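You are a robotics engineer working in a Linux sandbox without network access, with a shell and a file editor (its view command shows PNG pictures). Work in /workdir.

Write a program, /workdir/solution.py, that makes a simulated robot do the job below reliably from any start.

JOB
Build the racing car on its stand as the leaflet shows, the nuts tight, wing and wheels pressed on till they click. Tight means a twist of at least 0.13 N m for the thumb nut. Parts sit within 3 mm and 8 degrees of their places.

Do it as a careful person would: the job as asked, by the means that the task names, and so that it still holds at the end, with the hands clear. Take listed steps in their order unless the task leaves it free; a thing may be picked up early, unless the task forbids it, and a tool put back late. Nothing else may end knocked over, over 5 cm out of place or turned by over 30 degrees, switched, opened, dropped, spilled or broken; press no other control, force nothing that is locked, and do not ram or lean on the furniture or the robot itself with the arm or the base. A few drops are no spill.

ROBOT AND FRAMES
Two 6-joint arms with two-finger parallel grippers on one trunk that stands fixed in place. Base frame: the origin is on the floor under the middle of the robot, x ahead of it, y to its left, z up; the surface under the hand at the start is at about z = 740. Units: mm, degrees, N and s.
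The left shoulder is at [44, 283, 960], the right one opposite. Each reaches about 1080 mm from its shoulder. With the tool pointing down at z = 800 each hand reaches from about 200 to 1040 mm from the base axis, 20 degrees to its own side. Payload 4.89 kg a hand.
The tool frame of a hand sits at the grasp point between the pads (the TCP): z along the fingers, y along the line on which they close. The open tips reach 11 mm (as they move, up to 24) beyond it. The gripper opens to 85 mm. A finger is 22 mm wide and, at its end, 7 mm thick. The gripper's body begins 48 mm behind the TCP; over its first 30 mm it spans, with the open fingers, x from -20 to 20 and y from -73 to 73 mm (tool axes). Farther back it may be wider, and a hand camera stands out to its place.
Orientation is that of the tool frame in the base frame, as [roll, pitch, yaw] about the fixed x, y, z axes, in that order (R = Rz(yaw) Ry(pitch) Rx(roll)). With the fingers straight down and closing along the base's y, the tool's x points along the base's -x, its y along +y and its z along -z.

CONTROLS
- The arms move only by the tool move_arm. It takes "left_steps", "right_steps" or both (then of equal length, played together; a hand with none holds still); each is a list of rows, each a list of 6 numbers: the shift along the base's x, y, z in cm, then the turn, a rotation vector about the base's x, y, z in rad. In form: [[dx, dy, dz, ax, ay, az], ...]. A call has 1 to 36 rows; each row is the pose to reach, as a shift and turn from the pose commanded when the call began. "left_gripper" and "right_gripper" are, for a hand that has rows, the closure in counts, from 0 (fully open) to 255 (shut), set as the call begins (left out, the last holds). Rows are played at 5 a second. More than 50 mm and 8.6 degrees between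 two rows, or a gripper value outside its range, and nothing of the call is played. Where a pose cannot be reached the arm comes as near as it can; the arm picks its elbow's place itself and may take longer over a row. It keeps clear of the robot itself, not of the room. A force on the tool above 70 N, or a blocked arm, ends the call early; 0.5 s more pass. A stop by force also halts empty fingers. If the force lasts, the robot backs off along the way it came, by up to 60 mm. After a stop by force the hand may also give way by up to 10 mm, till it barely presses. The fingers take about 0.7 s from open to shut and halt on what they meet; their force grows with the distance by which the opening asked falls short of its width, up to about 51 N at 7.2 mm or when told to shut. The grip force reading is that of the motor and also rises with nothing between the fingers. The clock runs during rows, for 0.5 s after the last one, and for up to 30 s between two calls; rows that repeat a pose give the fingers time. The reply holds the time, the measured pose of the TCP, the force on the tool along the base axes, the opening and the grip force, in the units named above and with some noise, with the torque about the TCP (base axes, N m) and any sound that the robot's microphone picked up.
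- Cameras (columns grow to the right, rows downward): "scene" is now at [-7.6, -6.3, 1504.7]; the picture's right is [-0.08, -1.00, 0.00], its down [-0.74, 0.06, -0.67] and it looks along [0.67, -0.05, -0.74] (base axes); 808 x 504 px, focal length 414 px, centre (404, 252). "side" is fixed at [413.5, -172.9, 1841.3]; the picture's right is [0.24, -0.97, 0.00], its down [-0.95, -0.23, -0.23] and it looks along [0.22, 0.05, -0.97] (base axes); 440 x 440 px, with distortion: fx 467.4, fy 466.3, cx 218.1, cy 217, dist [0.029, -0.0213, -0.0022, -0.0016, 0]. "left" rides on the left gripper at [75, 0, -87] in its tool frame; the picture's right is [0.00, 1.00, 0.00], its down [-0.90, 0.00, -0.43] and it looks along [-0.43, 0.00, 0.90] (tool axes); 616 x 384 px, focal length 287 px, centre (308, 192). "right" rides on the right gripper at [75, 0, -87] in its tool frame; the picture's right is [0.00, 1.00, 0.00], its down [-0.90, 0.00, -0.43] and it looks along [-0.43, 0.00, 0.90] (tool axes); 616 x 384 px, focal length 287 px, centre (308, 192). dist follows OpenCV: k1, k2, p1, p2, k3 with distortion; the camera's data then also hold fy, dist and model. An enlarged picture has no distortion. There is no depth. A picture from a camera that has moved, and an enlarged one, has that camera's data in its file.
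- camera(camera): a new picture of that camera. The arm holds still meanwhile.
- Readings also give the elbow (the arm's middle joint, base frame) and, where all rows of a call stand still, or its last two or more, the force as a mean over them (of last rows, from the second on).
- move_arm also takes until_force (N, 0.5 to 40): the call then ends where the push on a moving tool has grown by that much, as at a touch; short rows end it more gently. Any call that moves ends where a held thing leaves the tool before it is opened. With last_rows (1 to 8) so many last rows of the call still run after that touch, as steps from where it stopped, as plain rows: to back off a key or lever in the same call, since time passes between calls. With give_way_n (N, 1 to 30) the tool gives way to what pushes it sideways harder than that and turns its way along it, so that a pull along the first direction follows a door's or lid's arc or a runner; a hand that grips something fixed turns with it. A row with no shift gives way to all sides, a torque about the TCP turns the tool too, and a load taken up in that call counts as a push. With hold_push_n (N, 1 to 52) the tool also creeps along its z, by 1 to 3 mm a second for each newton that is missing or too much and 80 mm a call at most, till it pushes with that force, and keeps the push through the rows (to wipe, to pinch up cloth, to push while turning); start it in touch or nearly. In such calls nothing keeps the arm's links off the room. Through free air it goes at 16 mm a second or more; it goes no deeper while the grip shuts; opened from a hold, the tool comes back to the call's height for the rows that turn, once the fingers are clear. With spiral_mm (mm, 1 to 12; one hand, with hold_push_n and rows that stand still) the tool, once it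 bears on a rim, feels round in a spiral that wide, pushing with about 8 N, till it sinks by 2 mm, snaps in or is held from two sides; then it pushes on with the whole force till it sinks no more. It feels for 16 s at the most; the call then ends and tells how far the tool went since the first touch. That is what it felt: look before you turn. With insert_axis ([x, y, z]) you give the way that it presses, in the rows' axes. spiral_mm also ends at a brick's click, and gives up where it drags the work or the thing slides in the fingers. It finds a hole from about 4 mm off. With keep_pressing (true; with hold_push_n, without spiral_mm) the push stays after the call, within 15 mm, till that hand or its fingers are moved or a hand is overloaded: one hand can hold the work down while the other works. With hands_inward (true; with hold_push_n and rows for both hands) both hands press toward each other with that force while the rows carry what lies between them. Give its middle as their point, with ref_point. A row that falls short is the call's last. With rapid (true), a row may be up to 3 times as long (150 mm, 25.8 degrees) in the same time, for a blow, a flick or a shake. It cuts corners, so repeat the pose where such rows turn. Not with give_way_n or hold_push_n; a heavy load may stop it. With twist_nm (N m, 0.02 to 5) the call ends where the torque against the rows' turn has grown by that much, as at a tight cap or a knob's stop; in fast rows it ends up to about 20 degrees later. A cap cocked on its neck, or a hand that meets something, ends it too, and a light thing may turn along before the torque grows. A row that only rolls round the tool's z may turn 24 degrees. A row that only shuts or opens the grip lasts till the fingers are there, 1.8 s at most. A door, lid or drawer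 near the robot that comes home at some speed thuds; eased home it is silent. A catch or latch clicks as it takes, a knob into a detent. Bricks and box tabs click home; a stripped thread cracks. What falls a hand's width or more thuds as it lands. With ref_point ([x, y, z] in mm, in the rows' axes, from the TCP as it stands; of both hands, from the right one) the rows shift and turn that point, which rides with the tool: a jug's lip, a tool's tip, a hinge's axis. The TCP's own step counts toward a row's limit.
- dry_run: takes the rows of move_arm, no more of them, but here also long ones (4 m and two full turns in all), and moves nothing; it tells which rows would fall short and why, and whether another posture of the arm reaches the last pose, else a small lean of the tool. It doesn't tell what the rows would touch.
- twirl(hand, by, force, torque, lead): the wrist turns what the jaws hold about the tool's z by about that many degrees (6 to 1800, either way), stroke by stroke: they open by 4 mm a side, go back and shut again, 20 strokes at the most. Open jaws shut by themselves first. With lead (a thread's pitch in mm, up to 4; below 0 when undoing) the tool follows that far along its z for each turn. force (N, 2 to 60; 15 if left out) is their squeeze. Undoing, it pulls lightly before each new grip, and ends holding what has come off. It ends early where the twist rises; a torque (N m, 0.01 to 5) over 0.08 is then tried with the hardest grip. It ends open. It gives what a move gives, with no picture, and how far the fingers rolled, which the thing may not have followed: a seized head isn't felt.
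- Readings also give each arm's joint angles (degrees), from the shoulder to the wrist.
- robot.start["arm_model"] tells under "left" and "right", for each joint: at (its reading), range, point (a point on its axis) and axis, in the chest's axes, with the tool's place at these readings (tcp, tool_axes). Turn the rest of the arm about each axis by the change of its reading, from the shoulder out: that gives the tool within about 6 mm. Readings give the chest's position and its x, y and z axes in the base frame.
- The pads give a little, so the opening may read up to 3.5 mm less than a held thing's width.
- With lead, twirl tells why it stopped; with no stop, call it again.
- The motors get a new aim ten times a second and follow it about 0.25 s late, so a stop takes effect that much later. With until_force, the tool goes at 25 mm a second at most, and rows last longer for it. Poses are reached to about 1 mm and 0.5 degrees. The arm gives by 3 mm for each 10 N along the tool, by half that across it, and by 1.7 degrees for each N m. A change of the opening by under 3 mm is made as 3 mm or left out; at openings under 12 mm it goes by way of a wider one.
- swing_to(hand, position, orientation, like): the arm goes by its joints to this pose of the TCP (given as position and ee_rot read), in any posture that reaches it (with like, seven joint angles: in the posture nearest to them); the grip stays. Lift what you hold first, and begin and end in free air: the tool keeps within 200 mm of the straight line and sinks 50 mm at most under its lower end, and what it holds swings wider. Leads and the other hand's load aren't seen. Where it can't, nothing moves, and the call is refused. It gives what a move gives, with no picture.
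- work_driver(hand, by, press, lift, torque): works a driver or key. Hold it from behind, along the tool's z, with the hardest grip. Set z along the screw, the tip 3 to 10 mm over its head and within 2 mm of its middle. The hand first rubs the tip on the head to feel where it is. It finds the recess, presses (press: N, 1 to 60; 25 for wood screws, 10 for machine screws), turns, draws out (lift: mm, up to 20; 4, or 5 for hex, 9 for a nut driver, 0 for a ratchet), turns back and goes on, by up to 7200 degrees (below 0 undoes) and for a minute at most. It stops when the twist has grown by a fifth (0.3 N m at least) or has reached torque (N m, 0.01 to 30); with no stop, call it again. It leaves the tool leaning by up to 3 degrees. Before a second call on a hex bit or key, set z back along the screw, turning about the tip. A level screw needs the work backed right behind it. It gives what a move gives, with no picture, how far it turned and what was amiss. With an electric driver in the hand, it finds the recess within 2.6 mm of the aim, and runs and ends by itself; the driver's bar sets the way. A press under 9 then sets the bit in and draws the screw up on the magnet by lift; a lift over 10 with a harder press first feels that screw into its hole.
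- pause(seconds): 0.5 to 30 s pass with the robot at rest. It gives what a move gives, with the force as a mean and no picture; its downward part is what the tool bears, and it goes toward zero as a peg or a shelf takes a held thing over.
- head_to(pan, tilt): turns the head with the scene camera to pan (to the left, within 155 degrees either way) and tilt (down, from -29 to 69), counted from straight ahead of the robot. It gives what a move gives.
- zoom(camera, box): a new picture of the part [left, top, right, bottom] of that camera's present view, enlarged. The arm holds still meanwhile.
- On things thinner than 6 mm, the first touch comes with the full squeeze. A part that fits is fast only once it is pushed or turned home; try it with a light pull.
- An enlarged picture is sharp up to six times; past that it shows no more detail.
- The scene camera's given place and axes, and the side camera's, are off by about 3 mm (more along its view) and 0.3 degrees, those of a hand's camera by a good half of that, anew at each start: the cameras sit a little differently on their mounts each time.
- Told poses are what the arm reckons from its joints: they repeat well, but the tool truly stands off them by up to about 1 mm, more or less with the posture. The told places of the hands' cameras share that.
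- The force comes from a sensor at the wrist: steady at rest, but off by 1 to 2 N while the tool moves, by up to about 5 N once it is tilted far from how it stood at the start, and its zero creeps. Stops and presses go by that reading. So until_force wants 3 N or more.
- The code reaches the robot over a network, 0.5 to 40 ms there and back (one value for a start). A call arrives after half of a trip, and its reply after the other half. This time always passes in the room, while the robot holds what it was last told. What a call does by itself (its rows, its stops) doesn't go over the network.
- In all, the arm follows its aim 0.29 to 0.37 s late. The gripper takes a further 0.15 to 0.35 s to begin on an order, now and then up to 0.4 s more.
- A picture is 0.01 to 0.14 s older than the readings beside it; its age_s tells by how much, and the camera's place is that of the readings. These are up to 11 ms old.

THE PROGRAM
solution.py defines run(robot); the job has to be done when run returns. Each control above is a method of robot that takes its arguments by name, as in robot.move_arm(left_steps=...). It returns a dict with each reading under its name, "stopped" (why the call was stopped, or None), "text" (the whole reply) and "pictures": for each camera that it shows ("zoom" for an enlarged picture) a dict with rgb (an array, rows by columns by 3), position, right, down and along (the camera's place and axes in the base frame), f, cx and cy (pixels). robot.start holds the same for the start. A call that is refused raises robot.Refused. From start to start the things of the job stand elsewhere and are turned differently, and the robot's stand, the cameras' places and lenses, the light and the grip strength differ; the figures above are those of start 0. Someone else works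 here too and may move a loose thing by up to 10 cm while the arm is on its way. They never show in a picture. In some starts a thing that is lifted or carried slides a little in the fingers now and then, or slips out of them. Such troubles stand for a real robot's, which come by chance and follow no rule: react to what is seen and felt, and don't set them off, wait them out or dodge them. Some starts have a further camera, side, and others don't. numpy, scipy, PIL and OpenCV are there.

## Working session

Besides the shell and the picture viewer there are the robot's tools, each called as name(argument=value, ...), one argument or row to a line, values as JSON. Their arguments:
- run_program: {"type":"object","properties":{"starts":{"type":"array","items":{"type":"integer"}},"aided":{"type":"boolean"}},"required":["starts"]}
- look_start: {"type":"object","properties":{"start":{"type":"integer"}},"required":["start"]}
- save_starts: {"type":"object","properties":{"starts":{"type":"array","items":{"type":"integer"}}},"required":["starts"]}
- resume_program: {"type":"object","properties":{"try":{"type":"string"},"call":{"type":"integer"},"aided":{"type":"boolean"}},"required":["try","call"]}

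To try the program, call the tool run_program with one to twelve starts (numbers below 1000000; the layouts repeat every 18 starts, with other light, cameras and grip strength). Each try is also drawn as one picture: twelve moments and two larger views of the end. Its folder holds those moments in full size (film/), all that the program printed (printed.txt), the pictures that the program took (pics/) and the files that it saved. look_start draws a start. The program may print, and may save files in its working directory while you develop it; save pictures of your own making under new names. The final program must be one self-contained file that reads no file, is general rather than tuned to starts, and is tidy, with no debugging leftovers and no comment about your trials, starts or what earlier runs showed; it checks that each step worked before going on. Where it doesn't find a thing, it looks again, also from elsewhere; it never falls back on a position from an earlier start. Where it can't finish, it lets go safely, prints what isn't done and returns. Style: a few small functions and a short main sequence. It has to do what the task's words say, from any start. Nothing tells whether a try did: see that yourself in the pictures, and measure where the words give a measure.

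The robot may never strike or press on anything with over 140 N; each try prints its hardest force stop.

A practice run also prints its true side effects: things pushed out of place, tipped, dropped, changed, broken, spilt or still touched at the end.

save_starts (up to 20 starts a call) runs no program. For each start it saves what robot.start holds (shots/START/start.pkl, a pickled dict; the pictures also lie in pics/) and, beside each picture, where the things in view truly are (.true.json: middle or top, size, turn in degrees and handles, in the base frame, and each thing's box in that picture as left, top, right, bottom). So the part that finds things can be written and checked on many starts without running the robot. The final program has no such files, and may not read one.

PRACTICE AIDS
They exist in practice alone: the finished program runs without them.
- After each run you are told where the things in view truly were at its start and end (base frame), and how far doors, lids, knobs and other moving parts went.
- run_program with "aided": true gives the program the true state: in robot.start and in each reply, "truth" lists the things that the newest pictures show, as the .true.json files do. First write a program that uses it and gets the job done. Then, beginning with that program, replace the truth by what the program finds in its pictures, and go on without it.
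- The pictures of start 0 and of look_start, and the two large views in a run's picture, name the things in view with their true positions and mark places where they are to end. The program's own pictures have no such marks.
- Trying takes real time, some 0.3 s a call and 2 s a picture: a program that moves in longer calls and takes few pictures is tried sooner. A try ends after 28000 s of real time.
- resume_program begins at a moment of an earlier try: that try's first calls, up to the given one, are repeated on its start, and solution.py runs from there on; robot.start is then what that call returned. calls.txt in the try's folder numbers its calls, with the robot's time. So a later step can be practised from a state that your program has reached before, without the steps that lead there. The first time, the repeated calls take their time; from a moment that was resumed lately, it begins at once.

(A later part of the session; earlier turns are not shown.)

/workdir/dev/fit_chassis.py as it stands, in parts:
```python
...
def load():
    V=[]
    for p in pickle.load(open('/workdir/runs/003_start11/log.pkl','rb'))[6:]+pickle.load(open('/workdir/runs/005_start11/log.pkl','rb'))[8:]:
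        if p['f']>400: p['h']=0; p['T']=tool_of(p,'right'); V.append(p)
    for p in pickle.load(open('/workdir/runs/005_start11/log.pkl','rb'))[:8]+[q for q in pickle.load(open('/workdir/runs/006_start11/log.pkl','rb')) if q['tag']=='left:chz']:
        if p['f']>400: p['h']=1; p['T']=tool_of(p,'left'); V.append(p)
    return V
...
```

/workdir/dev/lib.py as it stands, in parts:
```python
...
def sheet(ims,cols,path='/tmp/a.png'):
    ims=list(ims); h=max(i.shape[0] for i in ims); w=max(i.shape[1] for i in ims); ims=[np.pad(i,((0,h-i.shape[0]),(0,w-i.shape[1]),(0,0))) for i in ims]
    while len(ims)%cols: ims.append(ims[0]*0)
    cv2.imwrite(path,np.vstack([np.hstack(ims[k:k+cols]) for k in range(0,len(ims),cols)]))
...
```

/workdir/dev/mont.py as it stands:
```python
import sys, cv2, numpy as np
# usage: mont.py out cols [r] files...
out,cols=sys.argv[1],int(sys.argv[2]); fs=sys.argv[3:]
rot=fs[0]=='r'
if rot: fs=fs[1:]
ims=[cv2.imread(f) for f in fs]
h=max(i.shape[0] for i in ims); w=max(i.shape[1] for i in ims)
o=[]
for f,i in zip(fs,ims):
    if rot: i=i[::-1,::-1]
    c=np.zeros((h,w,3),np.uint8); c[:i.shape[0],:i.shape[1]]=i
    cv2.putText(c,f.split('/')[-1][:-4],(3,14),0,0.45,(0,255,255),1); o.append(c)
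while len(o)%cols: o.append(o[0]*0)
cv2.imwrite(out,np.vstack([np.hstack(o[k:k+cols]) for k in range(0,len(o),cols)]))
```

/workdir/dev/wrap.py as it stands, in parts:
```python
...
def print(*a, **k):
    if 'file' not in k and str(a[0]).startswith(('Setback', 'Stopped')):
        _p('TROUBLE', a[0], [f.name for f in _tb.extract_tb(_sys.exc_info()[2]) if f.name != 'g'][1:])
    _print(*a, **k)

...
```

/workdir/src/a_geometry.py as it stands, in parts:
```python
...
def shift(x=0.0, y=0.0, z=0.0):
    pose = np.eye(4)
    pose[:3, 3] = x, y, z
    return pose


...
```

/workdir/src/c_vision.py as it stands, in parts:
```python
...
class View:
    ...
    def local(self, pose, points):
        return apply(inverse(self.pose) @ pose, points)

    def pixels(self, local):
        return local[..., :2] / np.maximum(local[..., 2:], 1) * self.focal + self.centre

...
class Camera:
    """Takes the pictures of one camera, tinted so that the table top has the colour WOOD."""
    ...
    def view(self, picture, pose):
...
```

run_program(
  starts=[135,141,142,144,145,146],
)

```text
start 135: the program ran to its end; ended at 1739 s after 868 calls; force stops 0; side effects: none; picture: runs/071_start135/film.png
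truly, at the start (base frame, mm): car battery middle [634.0, 350.0, 751.0], turned -84.0 degrees; finned controller middle [666.0, -203.0, 751.0], turned 9.0 degrees; small receiver middle [722.0, -176.0, 749.0], turned -61.0 degrees; steering servo middle [559.0, -96.0, 757.0], turned 177.0 degrees; car motor middle [570.0, -3.0, 753.0], turned -84.0 degrees; battery strap middle [775.0, 267.0, 747.0], turned -154.0 degrees; front bumper middle [577.0, -286.0, 748.0], turned -22.0 degrees; aerial tube middle [699.0, -279.0, 808.0], turned -77.0 degrees; racing wheel middle [586.0, 262.0, 776.0], turned -1.0 degrees; racing wheel middle [586.0, 194.0, 776.0], turned 180.0 degrees; racing wheel middle [670.0, 261.0, 776.0], turned -1.0 degrees; racing wheel middle [670.0, 193.0, 776.0], turned 180.0 degrees; thumb nut middle [649.0, -76.0, 746.0], turned -154.0 degrees; thumb nut middle [845.0, -260.0, 746.0], turned -74.0 degrees; rear wing middle [767.0, -83.0, 750.0], turned -24.0 degrees; wheel board middle [627.0, 228.0, 746.0], turned -91.0 degrees
truly, at the end (base frame, mm): car battery middle [704.0, 34.0, 794.0], turned -89.0 degrees; finned controller middle [747.0, -14.0, 794.0], turned 91.0 degrees; small receiver middle [706.0, -15.0, 792.0], turned -89.0 degrees; steering servo middle [659.0, -16.0, 800.0], turned -90.0 degrees; car motor middle [788.0, 11.0, 798.0], turned -89.0 degrees; battery strap middle [703.0, 34.0, 812.0], turned -89.0 degrees; front bumper middle [589.0, 8.0, 791.0], turned 91.0 degrees; aerial tube middle [788.0, -26.0, 843.0], turned -55.0 degrees; racing wheel middle [817.0, 80.0, 796.0], turned 1.0 degrees; racing wheel middle [619.0, -60.0, 796.0], turned -179.0 degrees; racing wheel middle [617.0, 78.0, 796.0], turned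 -179.0 degrees; racing wheel middle [819.0, -57.0, 796.0], turned -179.0 degrees; thumb nut middle [645.0, 33.0, 815.0], turned -81.0 degrees; thumb nut middle [763.0, 35.0, 815.0], turned -55.0 degrees; rear wing middle [848.0, 12.0, 840.0], turned -89.0 degrees; brown mailer right front ear middle [548.0, 649.0, 741.0], turned to -0.0 degrees (shut 90.0, open 0.0)
truly, parts that move: brown mailer right front ear turns from 90 (shut) to 0 (open) degrees: -0 at the start, -0 to -0 on the way, -0 at the end
Setback: the fingers missed the thumb nut.
The car is built.

start 141: the program ran to its end; ended at 1561 s after 722 calls; force stops 0; side effects: none; picture: runs/071_start141/film.png
truly, at the start (base frame, mm): car battery middle [902.0, 234.0, 751.0], turned 74.0 degrees; finned controller middle [674.0, 36.0, 751.0], turned 103.0 degrees; small receiver middle [719.0, -10.0, 749.0], turned -174.0 degrees; steering servo middle [583.0, -233.0, 757.0], turned 151.0 degrees; car motor middle [463.0, -194.0, 753.0], turned -53.0 degrees; battery strap middle [707.0, 137.0, 747.0], turned -161.0 degrees; front bumper middle [557.0, 55.0, 748.0], turned 168.0 degrees; aerial tube middle [526.0, -262.0, 808.0], turned -95.0 degrees; racing wheel middle [457.0, 198.0, 776.0], turned 29.0 degrees; racing wheel middle [491.0, 139.0, 776.0], turned -150.0 degrees; racing wheel middle [530.0, 239.0, 776.0], turned 29.0 degrees; racing wheel middle [564.0, 180.0, 776.0], turned -150.0 degrees; thumb nut middle [712.0, -325.0, 746.0], turned -137.0 degrees; thumb nut middle [660.0, -336.0, 746.0], turned 6.0 degrees; rear wing middle [680.0, -154.0, 750.0], turned -61.0 degrees; aerial block middle [526.0, -262.0, 751.0], turned -95.0 degrees
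truly, at the end (base frame, mm): car battery middle [603.0, -16.0, 794.0], turned 91.0 degrees; finned controller middle [645.0, -65.0, 794.0], turned 91.0 degrees; small receiver middle [606.0, -65.0, 792.0], turned -89.0 degrees; steering servo middle [559.0, -65.0, 800.0], turned -90.0 degrees; car motor middle [687.0, -39.0, 798.0], turned -89.0 degrees; battery strap middle [603.0, -16.0, 812.0], turned -90.0 degrees; front bumper middle [493.0, -47.0, 793.0], turned 91.0 degrees; aerial tube middle [686.0, -76.0, 843.0], turned -95.0 degrees; racing wheel middle [516.0, 28.0, 796.0], turned 1.0 degrees; racing wheel middle [718.0, -107.0, 796.0], turned 1.0 degrees; racing wheel middle [716.0, 30.0, 796.0], turned 1.0 degrees; racing wheel middle [518.0, -110.0, 796.0], turned -179.0 degrees; thumb nut middle [544.0, -17.0, 815.0], turned -116.0 degrees; thumb nut middle [662.0, -15.0, 815.0], turned 25.0 degrees; rear wing middle [747.0, -38.0, 840.0], turned -89.0 degrees; brown mailer right front ear middle [448.0, 599.0, 741.0], turned to -0.0 degrees (shut 90.0, open 0.0)
truly, parts that move: brown mailer right front ear turns from 90 (shut) to 0 (open) degrees: -0 at the start, -0 to -0 on the way, -0 at the end
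Setback: the fingers missed the wing.
Stopped because not every part has stayed in its place. Not done: bumper.

start 142: the program ran to its end; ended at 290 s after 190 calls; force stops 7, the hardest at 159 N; side effects: none; picture: runs/071_start142/film.png
truly, at the start (base frame, mm): car battery middle [740.0, 353.0, 751.0], turned 175.0 degrees; finned controller middle [618.0, -51.0, 751.0], turned 114.0 degrees; small receiver middle [508.0, -146.0, 749.0], turned -142.0 degrees; steering servo middle [342.0, -49.0, 757.0], turned 161.0 degrees; car motor middle [386.0, 139.0, 753.0], turned 113.0 degrees; battery strap middle [630.0, 404.0, 747.0], turned 177.0 degrees; front bumper middle [704.0, -182.0, 748.0], turned -61.0 degrees; aerial tube middle [621.0, -143.0, 808.0], turned -102.0 degrees; racing wheel middle [465.0, 323.0, 776.0], turned 3.0 degrees; racing wheel middle [469.0, 255.0, 776.0], turned -177.0 degrees; racing wheel middle [549.0, 327.0, 776.0], turned 3.0 degrees; racing wheel middle [552.0, 260.0, 776.0], turned -177.0 degrees; thumb nut middle [569.0, -183.0, 746.0], turned -28.0 degrees; thumb nut middle [677.0, -23.0, 746.0], turned 110.0 degrees; rear wing middle [696.0, 213.0, 750.0], turned -148.0 degrees; wheel board middle [508.0, 291.0, 746.0], turned -87.0 degrees
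truly, at the end (base frame, mm): car battery middle [740.0, 353.0, 751.0], turned 175.0 degrees; finned controller middle [618.0, -51.0, 751.0], turned 114.0 degrees; small receiver middle [508.0, -146.0, 749.0], turned -142.0 degrees; steering servo middle [342.0, -49.0, 757.0], turned 161.0 degrees; car motor middle [386.0, 139.0, 753.0], turned 113.0 degrees; battery strap middle [630.0, 404.0, 747.0], turned 177.0 degrees; front bumper middle [704.0, -182.0, 748.0], turned -61.0 degrees; aerial tube middle [621.0, -143.0, 808.0], turned -102.0 degrees; racing wheel middle [465.0, 323.0, 776.0], turned 3.0 degrees; racing wheel middle [469.0, 255.0, 776.0], turned -177.0 degrees; racing wheel middle [549.0, 327.0, 776.0], turned 3.0 degrees; racing wheel middle [552.0, 260.0, 776.0], turned -177.0 degrees; thumb nut middle [569.0, -183.0, 746.0], turned -28.0 degrees; thumb nut middle [677.0, -23.0, 746.0], turned 110.0 degrees; rear wing middle [696.0, 213.0, 750.0], turned -148.0 degrees; propeller duct middle [545.0, -458.0, 754.0], turned -90.0 degrees
Setback: the left arm met something.
Setback: the left arm met something.
Setback: the left arm met something.
Setback: the left arm met something.
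Setback: the left arm met something.
Setback: the left arm met something.
Setback: the left arm met something.
Setback: the left arm met something.
Stopped because the left arm met something. Not done: controller, receiver, servo, motor, battery, strap, thumb nut, thumb nut, aerial, wing, bumper, wheel, wheel, wheel, wheel.

start 144: the program ran to its end; ended at 1408 s after 675 calls; force stops 0; side effects: none; picture: runs/071_start144/film.png
truly, at the start (base frame, mm): car battery middle [737.0, 78.0, 751.0], turned -44.0 degrees; finned controller middle [511.0, -32.0, 751.0], turned -139.0 degrees; small receiver middle [562.0, -220.0, 749.0], turned 13.0 degrees; steering servo middle [855.0, -391.0, 757.0], turned -2.0 degrees; car motor middle [815.0, -192.0, 753.0], turned -21.0 degrees; battery strap middle [582.0, 251.0, 747.0], turned -102.0 degrees; front bumper middle [683.0, -236.0, 748.0], turned -101.0 degrees; aerial tube middle [644.0, -340.0, 808.0], turned -109.0 degrees; racing wheel middle [511.0, 125.0, 776.0], turned 20.0 degrees; racing wheel middle [534.0, 61.0, 776.0], turned -160.0 degrees; racing wheel middle [590.0, 154.0, 776.0], turned 20.0 degrees; racing wheel middle [613.0, 90.0, 776.0], turned -160.0 degrees; thumb nut middle [759.0, -159.0, 746.0], turned 83.0 degrees; rear wing middle [776.0, -327.0, 750.0], turned -91.0 degrees; wheel board middle [561.0, 107.0, 746.0], turned -70.0 degrees; aerial block middle [644.0, -340.0, 751.0], turned -109.0 degrees
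truly, at the end (base frame, mm): car battery middle [704.0, -66.0, 794.0], turned -89.0 degrees; finned controller middle [747.0, -114.0, 794.0], turned -89.0 degrees; small receiver middle [707.0, -114.0, 792.0], turned -89.0 degrees; steering servo middle [659.0, -115.0, 800.0], turned -89.0 degrees; car motor middle [788.0, -89.0, 798.0], turned 91.0 degrees; battery strap middle [704.0, -66.0, 812.0], turned -89.0 degrees; front bumper middle [591.0, -91.0, 791.0], turned -89.0 degrees; aerial tube middle [787.0, -126.0, 843.0], turned -92.0 degrees; racing wheel middle [617.0, -22.0, 796.0], turned 1.0 degrees; racing wheel middle [819.0, -157.0, 796.0], turned -179.0 degrees; racing wheel middle [817.0, -19.0, 796.0], turned 1.0 degrees; racing wheel middle [619.0, -160.0, 796.0], turned -179.0 degrees; thumb nut middle [645.0, -67.0, 815.0], turned 63.0 degrees; thumb nut middle [763.0, -65.0, 815.0], turned 90.0 degrees; rear wing middle [848.0, -88.0, 840.0], turned -89.0 degrees; brown mailer right front ear middle [548.0, 549.0, 741.0], turned to -0.0 degrees (shut 90.0, open 0.0)
truly, parts that move: brown mailer right front ear turns from 90 (shut) to 0 (open) degrees: -0 at the start, -0 to -0 on the way, -0 at the end; brown mailer front wall turns from 90 (shut) to 0 (open) degrees: 0 at the start, 0 to 0 on the way, 0 at the end
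Setback: the fingers missed the thumb nut.
Setback: the battery slipped out of the fingers.
The car is built.

start 145: the program ran to its end; ended at 1653 s after 766 calls; force stops 0; side effects: none; picture: runs/071_start145/film.png
truly, at the start (base frame, mm): car battery middle [729.0, 117.0, 751.0], turned 114.0 degrees; finned controller middle [469.0, -42.0, 751.0], turned 171.0 degrees; small receiver middle [475.0, 13.0, 749.0], turned -53.0 degrees; steering servo middle [365.0, -286.0, 757.0], turned -121.0 degrees; car motor middle [612.0, 143.0, 753.0], turned -6.0 degrees; battery strap middle [753.0, -17.0, 747.0], turned -178.0 degrees; front bumper middle [581.0, -292.0, 748.0], turned -180.0 degrees; aerial tube middle [581.0, -188.0, 808.0], turned -80.0 degrees; racing wheel middle [449.0, 274.0, 776.0], turned 5.0 degrees; racing wheel middle [454.0, 206.0, 776.0], turned -175.0 degrees; racing wheel middle [533.0, 281.0, 776.0], turned 5.0 degrees; racing wheel middle [538.0, 213.0, 776.0], turned -175.0 degrees; thumb nut middle [541.0, 48.0, 746.0], turned 21.0 degrees; thumb nut middle [687.0, -115.0, 746.0], turned 106.0 degrees; rear wing middle [710.0, -199.0, 750.0], turned -98.0 degrees; car chassis middle [613.0, 10.0, 811.0], turned -90.0 degrees
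truly, at the end (base frame, mm): car battery middle [604.0, 35.0, 794.0], turned 91.0 degrees; finned controller middle [647.0, -14.0, 794.0], turned -89.0 degrees; small receiver middle [607.0, -15.0, 792.0], turned -89.0 degrees; steering servo middle [559.0, 0.0, 797.0], turned 91.0 degrees; car motor middle [688.0, 11.0, 798.0], turned 91.0 degrees; battery strap middle [603.0, 34.0, 812.0], turned 91.0 degrees; front bumper middle [490.0, 8.0, 791.0], turned -89.0 degrees; aerial tube middle [687.0, -26.0, 843.0], turned -70.0 degrees; racing wheel middle [517.0, 78.0, 796.0], turned -179.0 degrees; racing wheel middle [719.0, -57.0, 796.0], turned -179.0 degrees; racing wheel middle [717.0, 81.0, 796.0], turned 1.0 degrees; racing wheel middle [519.0, -60.0, 796.0], turned -179.0 degrees; thumb nut middle [545.0, 33.0, 815.0], turned -5.0 degrees; thumb nut middle [663.0, 35.0, 815.0], turned 130.0 degrees; rear wing middle [748.0, 12.0, 840.0], turned -89.0 degrees; propeller duct middle [545.0, -508.0, 754.0], turned -90.0 degrees
truly, parts that move: brown mailer right front ear turns from 90 (shut) to 0 (open) degrees: -0 at the start, -0 to -0 on the way, -0 at the end
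Setback: the wheel slipped out of the fingers.
Stopped because not every part has stayed in its place. Not done: servo.

start 146: the program ran to its end; ended at 1515 s after 694 calls; force stops 0; side effects: none; picture: runs/071_start146/film.png
truly, at the start (base frame, mm): car battery middle [630.0, 264.0, 751.0], turned 63.0 degrees; finned controller middle [706.0, -68.0, 751.0], turned -73.0 degrees; small receiver middle [511.0, -54.0, 749.0], turned -6.0 degrees; steering servo middle [874.0, -300.0, 757.0], turned 51.0 degrees; car motor middle [697.0, 33.0, 753.0], turned 97.0 degrees; battery strap middle [641.0, 157.0, 747.0], turned -135.0 degrees; front bumper middle [565.0, 39.0, 748.0], turned -170.0 degrees; aerial tube middle [604.0, -258.0, 808.0], turned -117.0 degrees; racing wheel middle [416.0, 203.0, 776.0], turned -6.0 degrees; racing wheel middle [409.0, 135.0, 776.0], turned 174.0 degrees; racing wheel middle [500.0, 194.0, 776.0], turned -6.0 degrees; racing wheel middle [492.0, 126.0, 776.0], turned 174.0 degrees; thumb nut middle [662.0, -125.0, 746.0], turned -63.0 degrees; thumb nut middle [698.0, -168.0, 746.0], turned -131.0 degrees; rear wing middle [610.0, -182.0, 750.0], turned 0.0 degrees; aerial block middle [604.0, -258.0, 751.0], turned -117.0 degrees
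truly, at the end (base frame, mm): car battery middle [604.0, -16.0, 794.0], turned 91.0 degrees; finned controller middle [646.0, -64.0, 794.0], turned -89.0 degrees; small receiver middle [606.0, -65.0, 792.0], turned -89.0 degrees; steering servo middle [559.0, -66.0, 800.0], turned -90.0 degrees; car motor middle [688.0, -39.0, 797.0], turned 91.0 degrees; battery strap middle [604.0, -17.0, 812.0], turned -89.0 degrees; front bumper middle [490.0, -42.0, 791.0], turned 91.0 degrees; aerial tube middle [687.0, -76.0, 843.0], turned -109.0 degrees; racing wheel middle [717.0, 30.0, 796.0], turned 1.0 degrees; racing wheel middle [519.0, -110.0, 796.0], turned -179.0 degrees; racing wheel middle [517.0, 28.0, 796.0], turned 1.0 degrees; racing wheel middle [719.0, -108.0, 796.0], turned -179.0 degrees; thumb nut middle [545.0, -17.0, 815.0], turned -112.0 degrees; thumb nut middle [663.0, -15.0, 815.0], turned -128.0 degrees; rear wing middle [748.0, -38.0, 840.0], turned -89.0 degrees; brown mailer right front ear middle [448.0, 599.0, 741.0], turned to -0.0 degrees (shut 90.0, open 0.0)
truly, parts that move: brown mailer right front ear turns from 90 (shut) to 0 (open) degrees: -0 at the start, -0 to -0 on the way, -0 at the end
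The car is built.
```

```bash
cd /workdir; python3 - <<'EOF'
L=[l.strip() for l in open('runs/071_start142/calls.txt') if l[0].isdigit()]
print(' | '.join(l.replace(' s ',' ').replace('_arm','') for l in L[100:]))
EOF
ls runs/071_start142/pics | grep png | tail -42 | tr '\n' ' '
```

```text
101 174.3 move | 102 177.4 move | 103 178.4 pause | 104 178.4 zoom | 105 180.2 move | 106 181.3 pause | 107 181.3 zoom | 108 182.9 move | 109 183.9 pause | 110 183.9 zoom | 111 186.0 move | 112 187.1 pause | 113 187.1 zoom | 114 189.9 move | 115 190.9 pause | 116 190.9 zoom | 117 193.9 move | 118 194.9 pause | 119 194.9 zoom | 120 199.0 move | 121 202.2 move | 122 203.2 pause | 123 203.2 zoom | 124 206.0 move | 125 207.0 pause | 126 207.0 zoom | 127 210.2 move | 128 211.2 pause | 129 211.2 zoom | 130 213.0 move | 131 214.0 pause | 132 214.0 zoom | 133 216.1 move | 134 217.1 pause | 135 217.1 zoom | 136 218.9 move | 137 219.9 pause | 138 219.9 zoom | 139 222.1 move | 140 223.1 pause | 141 223.1 zoom | 142 225.5 move | 143 226.6 move | 144 227.8 move | 145 231.8 move | 146 232.8 move | 147 235.9 move | 148 236.9 pause | 149 236.9 zoom | 150 238.8 move | 151 239.8 pause | 152 239.8 zoom | 153 241.4 move | 154 242.4 pause | 155 242.4 zoom | 156 244.6 move | 157 245.6 pause | 158 245.6 zoom | 159 248.5 move | 160 249.5 pause | 161 249.5 zoom | 162 252.6 move | 163 253.6 pause | 164 253.6 zoom | 165 257.6 move | 166 260.9 move | 167 261.9 pause | 168 261.9 zoom | 169 264.7 move | 170 265.7 pause | 171 265.7 zoom | 172 268.9 move | 173 269.9 pause | 174 269.9 zoom | 175 271.8 move | 176 272.8 pause | 177 272.8 zoom | 178 274.8 move | 179 275.8 pause | 180 275.8 zoom | 181 277.6 move | 182 278.6 pause | 183 278.6 zoom | 184 280.8 move | 185 281.8 pause | 186 281.8 zoom | 187 284.3 move | 188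 285.4 move | 189 286.4 move | 190 290.3 move
062_zoom.png 066_zoom.png 071_zoom.png 074_zoom.png 078_zoom.png 081_zoom.png 085_zoom.png 088_zoom.png 091_zoom.png 095_zoom.png 098_zoom.png 102_zoom.png 105_zoom.png 109_zoom.png 112_zoom.png 116_zoom.png 124_zoom.png 127_zoom.png 130_zoom.png 133_zoom.png 137_zoom.png 140_zoom.png 145_zoom.png 148_zoom.png 151_zoom.png 155_zoom.png 158_zoom.png 161_zoom.png 164_zoom.png 173_zoom.png 177_zoom.png 180_zoom.png 183_zoom.png 186_zoom.png 190_zoom.png 194_zoom.png 197_zoom.png 201_zoom.png 204_zoom.png 207_zoom.png 210_zoom.png 213_zoom.png 
```

View /workdir/runs/071_start142/film.png

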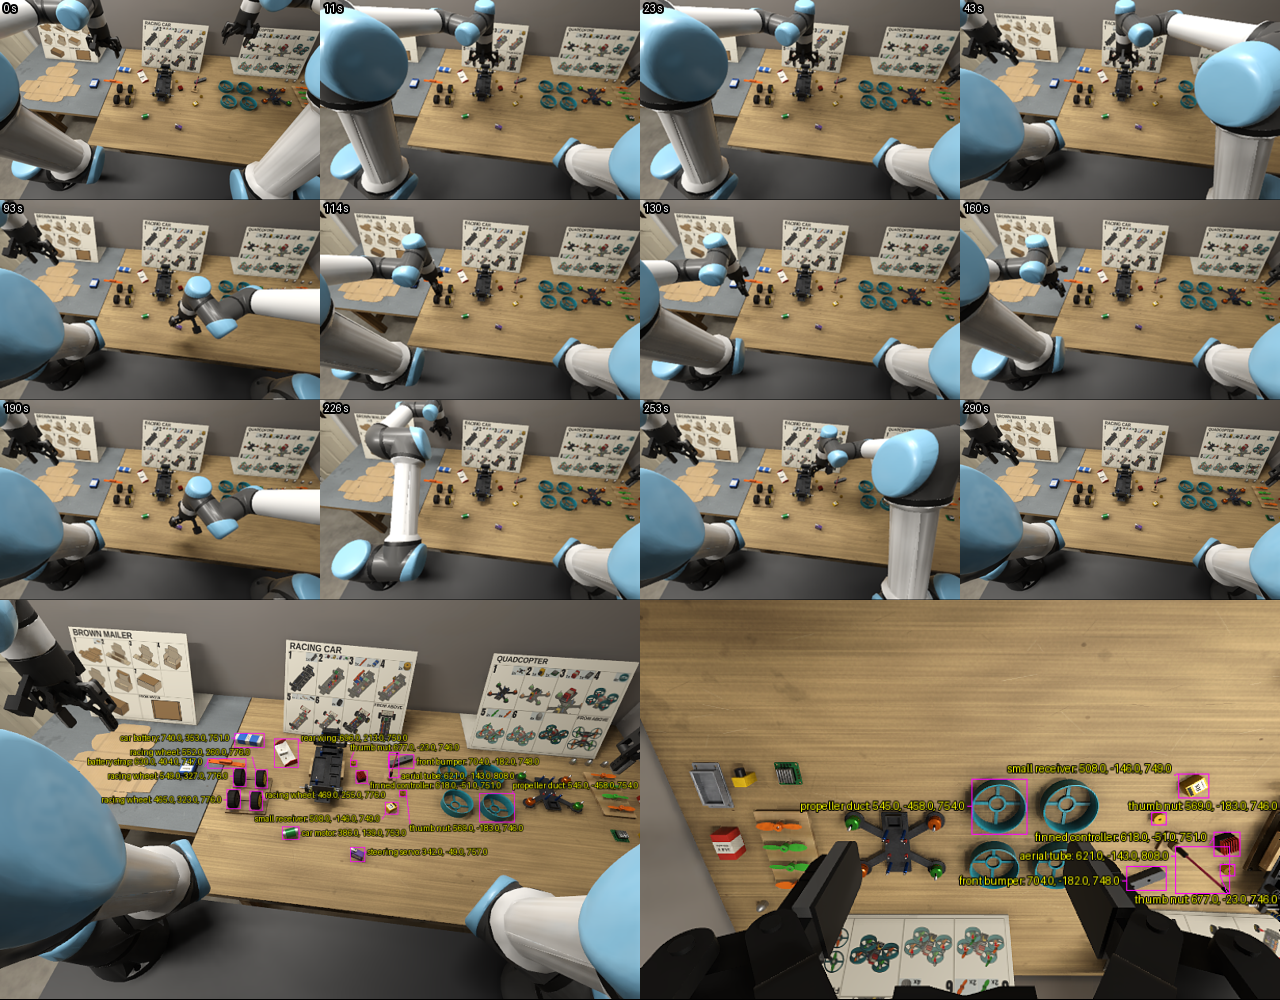

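```bash
cd /workdir && ls runs/071_start142/film; F=runs/071_start142/film; P=runs/071_start142/pics; python3 dev/mont.py /tmp/a.png 2 $(ls $F/*.png | sed -n 10p) $P/004_scene.png; cat dev/own.py; cat dev/replay.py | head -60
```

```text
00_0s.png
01_11s.png
02_23s.png
03_43s.png
04_93s.png
05_114s.png
06_130s.png
07_160s.png
08_190s.png
09_226s.png
10_253s.png
11_290s.png
"""replays a run with its own solution.py: m=load(run); hook things; replay(m,run,n,state)"""
import types,glob,sys
class Off:
    offline=True; Refused=KeyError
    def __getattr__(s,n): raise SystemExit('end of the record')
def load(run):
    m=types.ModuleType('own_'+run); sys.modules[m.__name__]=m; f=glob.glob(f'/workdir/runs/{run}*/solution.py')[0]
    exec(compile(open(f).read(),f,'exec'),vars(m)); m._out=open('/dev/null','w')
    B=m.Bench.__init__
    def init(s,r): B(s,r); m.BENCH=s
    m.Bench.__init__=init
    return m
def replay(m,run,n=10**6,state=None):
    m.STATE=state and (run,state); m.REPLAY=(glob.glob(f'/workdir/runs/{run}*/log.pkl')[0],n); m.run(Off()); return m.BENCH
"""replay.py RUN [NCALLS]: runs the present sources on the recorded replies; import and use go(run, n) for the state"""
from lib import *
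import lib, glob
exec(compile(open('/workdir/dev/wrap.py').read(),'wrap.py','exec'),vars(lib))
class Off:
    offline=True; Refused=KeyError
    def __getattr__(s,n): raise SystemExit('end of the record')
_B=lib.Bench.__init__
def _init(s,r): _B(s,r); lib.BENCH=s
lib.Bench.__init__=_init
def go(run,n=10**6,state=None):
    lib.STATE=state and (run,state); lib.REPLAY=(glob.glob(f'/workdir/runs/{run}*/log.pkl')[0],n); lib.run(Off()); return lib.BENCH
if __name__=='__main__': go(sys.argv[1],int(sys.argv[2]) if sys.argv[2:] else 10**6)
VERD=[]
_v=lib.verdict
def _vv(view,model,colour,pose,*a):
    r=_v(view,model,colour,pose,*a); VERD.append((len(lib._S.log)-1,view,model,colour,r[1],r[0])); return r
lib.verdict=_vv
def tile(v,model,pose,text='',size=300,cl=True):
    p=v.cut(apply(pose,model.middle),model.reach+12,(model.reach+12)*2/size); p.blockers=v.blockers
    a=overlay(p,[(model,pose)]); cv2.putText(a,text,(2,12),0,.45,(0,255,255),1); c=classes(p); hd=p.hidden(apply(pose,model.middle)[2]-2); c[hd]=c[hd]//2+60
    a=cv2.resize(a,(size,size)); c=cv2.resize(c,(size,size))
    return np.hstack([a,c]) if cl else a
def best_at(n): return max((x for x in VERD if x[0]==n),key=lambda x:x[-1])
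def quiet(): lib._out=open('/dev/null','w')
```

View /tmp/a.png

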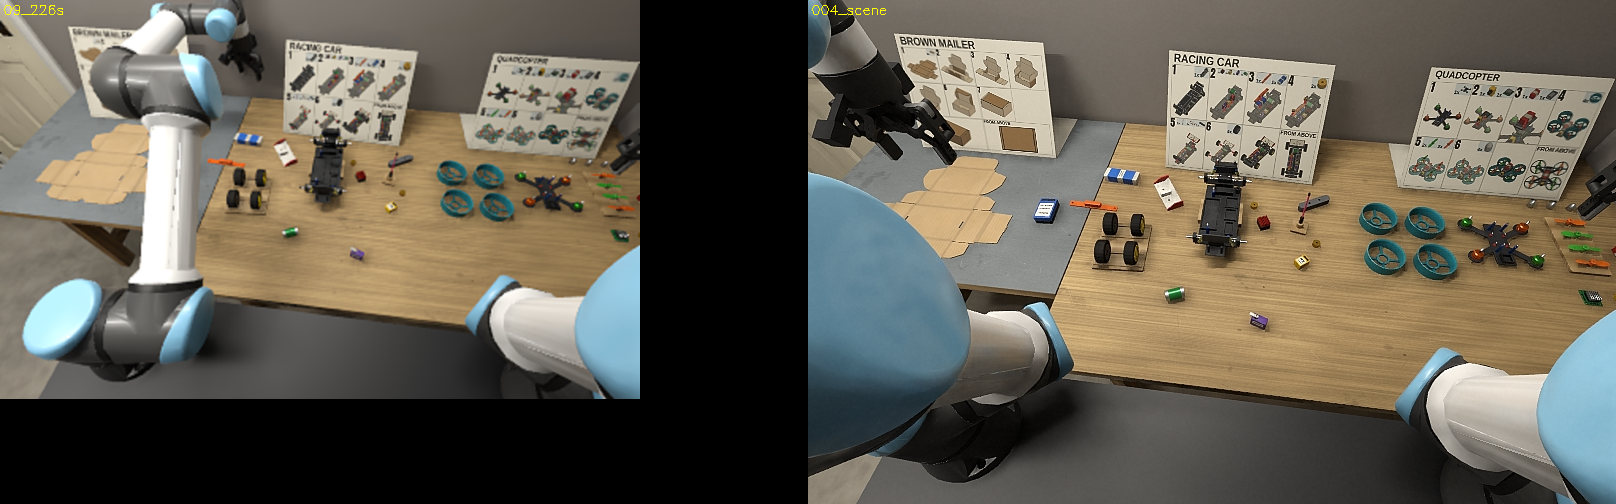

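```bash
cd /workdir && cat src/c_vision.py | sed -n 1,260p
```

```text
# ---------------------------------------------------------------- seeing

WOOD = np.array([190, 160, 115])
# Ranges of hue, saturation and brightness, once the table top has been given the colour WOOD.
# Further ranges are what a colour looks like in glare or in deep shade.
COLOURS = {"wood": [(26, 50, 0.22, 0.56, 0.25, 9)],
           "yellow": [(31, 64, 0.6, 1, 0.14, 9), (46, 75, 0.3, 1, 0.72, 9), (38, 70, 0.2, 1, 0.96, 9)],
           "brass": [(31, 64, 0.6, 1, 0.14, 9), (42, 75, 0.2, 1, 0.72, 9), (0, 360, 0, 0.25, 0.76, 9)],
           "orange": [(12, 32, 0.56, 1, 0.2, 9), (8, 25, 0.33, 1, 0.55, 9), (8, 31, 0.33, 1, 0.7, 9)],
           "red": [(-16, 14, 0.42, 1, 0.12, 9)], "pink": [(-45, 3, 0.25, 1, 0.3, 9)],
           "purple": [(250, 318, 0.22, 1, 0.12, 9)], "green": [(90, 155, 0.25, 1, 0.12, 9)],
           "blue": [(200, 238, 0.3, 1, 0.12, 9), (200, 245, 0.15, 1, 0.8, 9)],
           "white": [(0, 360, 0, 0.22, 0.45, 9)], "grey": [(0, 360, 0, 0.26, 0.1, 0.75)],
           "metal": [(0, 360, 0, 0.45, 0, 9)],
           "dark": [(0, 360, 0, 0.3, 0, 0.45), (0, 360, 0, 0.42, 0, 0.25), (0, 360, 0, 1, 0, 0.14)]}


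def coloured(rgb, colour):
    hue, saturation, value = cv2.split(cv2.cvtColor(np.maximum(rgb, 0) / np.float32(255), cv2.COLOR_RGB2HSV))
    return np.any([((hue - h0) % 360 <= h1 - h0) & (s0 <= saturation) & (saturation <= s1) & (v0 <= value)
                   & (value <= v1) for h0, h1, s0, s1, v0, v1 in COLOURS[colour]], axis=0)


class View:
    """A picture and the pose of its camera. `blockers` are the models and poses of things that may hide others."""

    def __init__(self, rgb, focal, centre, pose, blockers=()):
        self.rgb, self.focal, self.centre, self.pose = rgb, focal, np.array(centre, float), pose
        self.blockers, self.size = list(blockers), np.array(rgb.shape[1::-1])

    def behind(self, blockers):
        return View(self.rgb, self.focal, self.centre, self.pose, blockers)

    def local(self, pose, points):
        return apply(inverse(self.pose) @ pose, points)

    def pixels(self, local):
        return local[..., :2] / np.maximum(local[..., 2:], 1) * self.focal + self.centre

    def cut(self, point, radius, grain):
        """A small view of all within the radius of a point, with pixels of `grain` mm there."""
        local = self.local(np.eye(4), point)
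        local[2] = max(local[2], 30)
        scale = local[2] / self.focal / grain
        half = int(radius * min(np.linalg.norm(local) / local[2], 3) / grain)
        corner = half - self.pixels(local) * scale
        rgb = cv2.GaussianBlur(self.rgb, (0, 0), 0.4 / scale) if scale < 0.7 else self.rgb
        rgb = cv2.warpAffine(rgb, np.c_[np.eye(2) * scale, corner], (2 * half + 1,) * 2, borderValue=(-1, -1, -1))
        return View(rgb, self.focal * scale, self.centre * scale + corner, self.pose, self.blockers)

    def paint(self, model, pose, canvas, ink):
        """Draws the solids of a model, each with the value that `ink` gives for it, if any."""
        relative, eye = inverse(self.pose) @ pose, apply(inverse(pose), self.pose[:3, 3])
        for solid in sorted(model.solids, key=lambda solid: not solid.beyond(model.solids[0], eye)):
            corners, value = apply(relative, solid.corners), ink(solid)
            front, back = corners[corners[:, 2] > 10], corners[corners[:, 2] <= 10]
            if not value or not len(front):
                continue
            rays = back - front[:, None]
            cuts = front[:, None] + rays * (10 - front[:, None, 2:]) / rays[..., 2:]
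            outline = self.pixels(np.vstack([front, cuts.reshape(-1, 3)]))
            cv2.fillConvexPoly(canvas, cv2.convexHull(np.round(outline * 8).astype(np.int32)), value, shift=3)
        return canvas

    def hidden(self, level):
        """Where the picture shows nothing, or a known thing that reaches higher than the level."""
        canvas = np.uint8(self.rgb[..., 0] < 0)
        for model, pose in self.blockers:
            self.paint(model, pose, canvas, lambda solid: int(apply(pose, solid.corners)[:, 2].max() > level))
        return cv2.dilate(canvas, np.ones((3, 3))) > 0

    def from_above(self, mask, points):
        """The values of a mask where these points of the room appear."""
        spots = self.pixels(self.local(np.eye(4), points)).astype(np.float32)
        shown = np.float32(mask & ~self.hidden(points[0, 0, 2]))
        return cv2.remap(shown, spots[..., 0], spots[..., 1], cv2.INTER_LINEAR)

    def visible(self, model, pose, most=700):
        """The edge samples of a model that should show in this picture."""
        edges, eye = model.edges, apply(inverse(pose), self.pose[:3, 3])
        first, second = ((edges[:, k:k + 3] * (eye - edges[:, :3])).sum(1) > 0 for k in (6, 9))
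        local = self.local(pose, edges[:, :3])
        inside = (np.abs(self.pixels(local) - self.size / 2) < self.size / 2 - 6).all(1) & (local[:, 2] > 30)
        edges = edges[inside & np.where(edges[:, 12] > 0, first | second, first != second)]
        edges = edges[np.unique(np.linspace(0, len(edges) - 1, min(most, len(edges))).astype(int))]
        for other, where in [(model, pose), *(b for b in self.blockers if b[0] is not model)]:
            to_other = inverse(where)
            edges = edges[~other.hides(apply(to_other, self.pose[:3, 3]), apply(to_other @ pose, edges[:, :3]))]
        return edges


class Camera:
    """Takes the pictures of one camera, tinted so that the table top has the colour WOOD."""

    def __init__(self, robot, name):
        self.robot, self.name, self.first, self.gains = robot, name, robot.start["pictures"][name], None

    def view(self, picture, pose):
        rgb = picture["rgb"].astype(np.float32)
        sample = rgb[::4, ::4]
        if self.gains is None:
            warm = sample[(sample[..., 0] > 90) & (sample[..., 0] > 1.25 * sample[..., 2])]
            self.gains = np.float32(WOOD / np.median(warm, axis=0) if len(warm) > 400 else (1, 1, 1))
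        wood = sample[coloured(sample * self.gains, "wood")] * self.gains
        exposure = WOOD[0] / np.percentile(wood[:, 0], 60) if len(wood) > 400 else 1
        centre = picture["cx"] - 0.5, picture["cy"] - 0.5
        return View(rgb * self.gains * np.float32(exposure), picture["f"], centre, pose)

    def snap(self, pose, points=None):
        """A new view from the camera at this pose; given points, an enlarged one that shows them."""
        if points is None:
            return self.view(self.robot.camera(camera=self.name)["pictures"][self.name], pose)
        whole = View(self.first["rgb"], self.first["f"], (self.first["cx"], self.first["cy"]), pose)
        spots = whole.pixels(whole.local(np.eye(4), points))
        span = whole.size * np.clip((np.ptp(spots, axis=0) / whole.size).max(), 0.25, 1)
        corner = np.clip((spots.min(0) + spots.max(0) - span) / 2, 0, whole.size - span)
        frame = [int(edge) for edge in (*corner, *corner + span)]
        return self.view(self.robot.zoom(camera=self.name, box=frame)["pictures"]["zoom"], pose)


def around(point, radius):
    """Points on a ball, to frame a picture with."""
    return point + radius * np.vstack([np.eye(3), -np.eye(3), unit(np.array(list(product(BOTH, repeat=3))))])


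PROFILE = np.arange(-17, 18)


def edge_evidence(view, edges, pose, reach):
    """Looks across each edge sample for steps in the picture.

    Gives the samples in the camera's frame, the direction across each, the mm per profile step, and per step the
    exact place and the weight of a colour step there.
    """
    local = view.local(pose, edges[:, :3])
    spots, scale = view.pixels(local), view.focal / local[:, 2]
    along = unit(view.pixels(view.local(pose, edges[:, :3] + 0.1 * edges[:, 3:6])) - spots)
    across = along[:, ::-1] * [1, -1]
    stride = max(0.8, reach * np.median(scale) / 14)
    smooth = cv2.GaussianBlur(np.sqrt(view.rgb + 8) * 20, (0, 0), stride)
    line = spots[:, None] + across[:, None] * PROFILE[:, None] * stride
    lines = [np.float32(line + along[:, None] * k * stride) for k in (-2.5, 0, 2.5)]
    left, middle, right = (cv2.remap(smooth, g[..., 0], g[..., 1], cv2.INTER_LINEAR, borderMode=cv2.BORDER_REPLICATE)
                           for g in lines)
    profile = (left + middle + right) / 3
    slope = np.linalg.norm(profile[:, 2:] - profile[:, :-2], axis=2) / 2
    before, here, after = slope[:, :-2], slope[:, 1:-1], slope[:, 2:]
    peak = (here > before) & (here >= after)
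    places = PROFILE[2:-2] + peak * (before - after) / np.minimum(2 * (before - 2 * here + after), -1e-6)
    strength = np.maximum(here - np.linalg.norm(left - right, axis=2)[:, 2:-2] / 5, 0) ** 3
    direction = np.c_[across, -(across * local[:, :2]).sum(1) / local[:, 2]]
    return local, direction, stride / scale, places, peak * strength / (strength + 3.5 ** 3)


def edge_rows(sights, pivot, motion, correction, reach):
    """Stacks the evidence of all sights with how each edge moves as the thing (6) and the camera's mount (6) do."""
    stacks = []
    for view, model, pose, moves in sights:
        view = View(view.rgb, view.focal, view.centre, view.pose @ correction, view.blockers)
        pose = motion @ pose if moves else pose
        edges = view.visible(model, pose)
        if len(edges) > 5:
            local, direction, *evidence = edge_evidence(view, edges, pose, reach)
            to_pivot = inverse(motion @ pivot) @ view.pose
            point, way = apply(to_pivot, local), direction @ to_pivot[:3, :3].T * moves
            stacks.append((np.c_[way, np.cross(point, way), -direction, -np.cross(local, direction)], *evidence))
    return [np.concatenate(column) for column in zip(*stacks)]


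def best_guess(slopes, grain, weights, spread):
    """Of many random steps within the spread, the one that puts most edges on colour steps."""
    steps = np.random.default_rng(0).uniform(-1.6, 1.6, (3000, len(spread))) * spread
    steps *= np.linspace(0, 1, len(steps))[:, None] ** 0.2
    some = np.arange(0, len(grain), len(grain) // 300 + 1)
    near = np.pad(cv2.GaussianBlur(np.float32(weights[some]), (7, 1), 1.4), ((0, 0), (1, 1)), constant_values=0.03)
    index = np.clip(np.round(steps @ slopes[some].T / grain[some]) + near.shape[1] // 2, 0, near.shape[1] - 1)
    scores = near[np.arange(len(some)), index.astype(int)].mean(1)
    return steps[np.argmax(scores * (1 - 0.01 * ((steps / spread) ** 2).sum(1)))]


def align(sights, pivot, spread, mount_spread=(0,) * 6):
    """Moves a thing until its edges lie on those in the pictures.

    A sight is a view, a model, its pose and whether it moves with the thing. The spreads say how far the thing may be
    off along and about the pivot's axes, and the camera on its mount (mm, degrees). Gives the thing's motion in the
    base frame, the mount's correction, and the share of the edges that were found.
    """
    spread = np.maximum(np.r_[spread, mount_spread], 1e-3) * np.tile(np.repeat([1, np.pi / 180], 3), 2)
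    widest = 2 * max(spread[:3].max(), spread[6:9].max(), 1)
    state, share = np.zeros(12), 0.0
    for stage, reach in enumerate((widest, widest / 2, 1.4, 0.9, 0.6)):
        rows = edge_rows(sights, pivot, pivot @ nudge(state[:6]) @ inverse(pivot), nudge(state[6:]), reach)
        if not rows:
            break
        slopes, grain, places, weights = rows
        step = best_guess(slopes, grain, weights, spread) if stage == 0 else np.zeros(12)
        for width in np.geomspace(0.25 * reach, 0.15 * reach, 5):
            width = np.maximum(width, 0.8 * grain)
            miss = places * grain[:, None] - (slopes @ step)[:, None]
            pull = weights * np.exp(-0.5 * (miss / width[:, None]) ** 2)
            total = pull.sum(1)
            weighted = slopes.T * total / (total + 0.15) / width ** 2 / 8
            step += np.linalg.solve(weighted @ slopes + np.diag(spread ** -2),
                                    weighted @ ((pull * miss).sum(1) / (total + 1e-9)) - (state + step) / spread ** 2)
        state, share = state + step, np.minimum(total, 1).mean()
    return pivot @ nudge(state[:6]) @ inverse(pivot), nudge(state[6:]), share


def measure(views, model, pose, spread, pivot=None):
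    """The pose of a thing that is roughly known, and the share of its edges that were found."""
    pivot = shift(*apply(pose, model.middle)) if pivot is None else pivot
    motion, _, share = align([(view, model, pose, True) for view in views], pivot, spread)
    return motion @ pose, share


def likeness(view, model, colour, poses, slack):
    """How well the model's colours match at each pose, shifted level by up to the slack; scores with poses."""
    grain = max(0.8, model.reach / 45)
    middle = apply(poses[0], model.middle)
    patch = view.cut(middle, model.reach + 6 + slack, grain)
    names = list(dict.fromkeys([colour] + [solid.colour for solid in model.solids if solid.colour]))
    inks = {name: number + 1 for number, name in enumerate(names)}
    hidden = patch.behind(shape for shape in view.blockers if shape[0] is not LEAFLET).hidden(middle[2])
    masks = np.float32(np.dstack([np.where(hidden, 0.3, coloured(patch.rgb, name)) for name in names]))
    border, found = int(slack / grain), []
    for pose in poses:
        drawn = patch.paint(model, pose, np.zeros(masks.shape[:2], np.uint8), lambda solid: inks.get(solid.colour))
        areas = np.float32(drawn[..., None] == np.arange(1, len(names) + 1))
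        roots = np.sqrt(areas.sum((0, 1)) + 10)
        template = areas / roots / (areas.sum((0, 1)) / roots + 1e-6).sum()
        ring = (cv2.dilate(drawn, np.ones((9, 9))) > 0) & (cv2.dilate(drawn, np.ones((3, 3))) == 0)
        template[..., 0] -= 0.7 * ring / max(ring.sum(), 1)
        template = template[border:len(template) - border, border:len(template) - border]
        _, score, _, spot = cv2.minMaxLoc(cv2.matchTemplate(masks, np.float32(template), cv2.TM_CCORR))
        pixel = patch.pixels(patch.local(pose, model.middle)) + spot - border
        ray = patch.pose[:3, :3] @ np.r_[(pixel - patch.centre) / patch.focal, 1]
        start, eye = apply(pose, model.middle), patch.pose[:3, 3]
        found.append((score, shift(*eye + ray * (start[2] - eye[2]) / ray[2] - start) @ pose))
    return found


def ranked(matches):
    """Scores with what they belong to, the best first."""
    return sorted(matches, key=lambda match: -match[0])


TABLE = 740.0
TABLE_GRID = np.stack(np.meshgrid(np.arange(200.0, 1150, 3), np.arange(-660.0, 660, 3), TABLE), -1)[:, :, 0]


def colour_spots(view, colour, height, size, most):
    """Points at a height over the table where a colour stands out most from its surroundings, at least `size` apart."""
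    points = TABLE_GRID + (0, 0, height)
    mask = view.from_above(coloured(view.rgb, colour), points)
    amount = cv2.GaussianBlur(mask, (0, 0), size / 9) - cv2.blur(mask, (size, size))
    spots = []
    while len(spots) < most and amount.max() > 0.06:
        spots.append(points[np.unravel_index(amount.argmax(), amount.shape)])
```

```bash
cd /workdir/dev && cat > pj.py <<'EOF'
"""views from a run's pics/*.json"""
from lib import *
import json, glob
def pview(f,gains=None):
    j=json.load(open(f[:-4]+'.json')); rgb=cv2.imread(f)[...,::-1]
    P=shift(*j['position']); P[:3,:3]=Rotation.from_matrix(np.c_[j['right'],j['down'],j['along']]).as_matrix()
    c=Camera.__new__(Camera); c.gains=gains
    return c.view(dict(j,rgb=rgb),P)
EOF
cat > t_room.py <<'EOF'
from pj import *
ims=[]
for run,st in (('071_start142',(567,60)),('071_start144',(717,-90)),('069_start138',(767,60))):
    v=pview(f'/workdir/runs/{run}/pics/004_scene.png')
    X,Y=np.meshgrid(np.arange(600,-450,-2.),np.arange(1200,-1200,-2.),indexing='ij')
    pts=np.stack([X+st[0],Y+st[1],X*0+740],-1); px=v.pixels(v.local(np.eye(4),pts)).astype(np.float32)
    im=np.ascontiguousarray(np.clip(cv2.remap(v.rgb,px[...,0],px[...,1],cv2.INTER_LINEAR),0,255).astype(np.uint8)[...,::-1])[:400]
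    for x in range(-200,601,100):
        cv2.putText(im,str(x),(0,(600-x)//2),0,.4,(0,255,255))
        for y in range(-1200,1201,100): cv2.circle(im,((1200-y)//2,(600-x)//2),2,(0,0,255),-1)
    for y in range(-1200,1201,200): cv2.putText(im,str(y),((1200-y)//2-10,395),0,.4,(0,255,255))
    ims.append(im)
sheet(ims,1)
EOF
PYTHONPATH=.:$PYTHONPATH python3 t_room.py; cat > /workdir/solution.py <<'EOF'
def run(robot):
    print(robot.start['text'][:900])
    r = robot.camera(camera='scene')
EOF
grep -h "^\[.*\] car \[" ../runs/06[4-8]_*/log.txt | sed -E 's/.*car (\[[^]]*\]) leaflet y ([-0-9.]*).*/\1 \2/' | tr '\n' ';'
```

```text
[717.5 -40.2 740.5  -0.1] 13.0;[718.1   9.6 740.1  -0.1] -1.0;[717.7 -40.3 740.6  -0. ] 13.0;[718.2   9.6 740.5  -0.1] -1.0;[667.9 -40.5 739.8  -0.1] 111.0;[717.9 -90.  739.9  -0. ] -1.0;[767.4  59.8 740.9  -0. ] -1.0;[667.6  60.9 741.2   0.2] 34.0;[717.6 -40.1 740.2   0. ] 11.0;[616.8 -40.  740.1  -0.1] -24.0;[617.1  60.2 740.3  -0. ] -33.0;[667.5 -91.1 740.6  -0.1] -12.0;[716.6 -89.3 739.2   0. ] -0.0;[617.4   9.8 740.1  -0. ] 1.0;[618.4 -40.3 741.2  -0. ] 41.0;[617.7 -40.1 740.7  -0.1] 104.0;[767.4  60.3 740.5  -0. ] -1.0;[667.4  10.8 739.9   0.1] 1.0;[767.6 -40.1 739.7  -0. ] 33.0;[667.2 -89.5 740.   -0.1] 44.0;[617.5 109.8 740.   -0.1] -1.0;[667.2 -89.9 740.1  -0. ] -12.0;
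```

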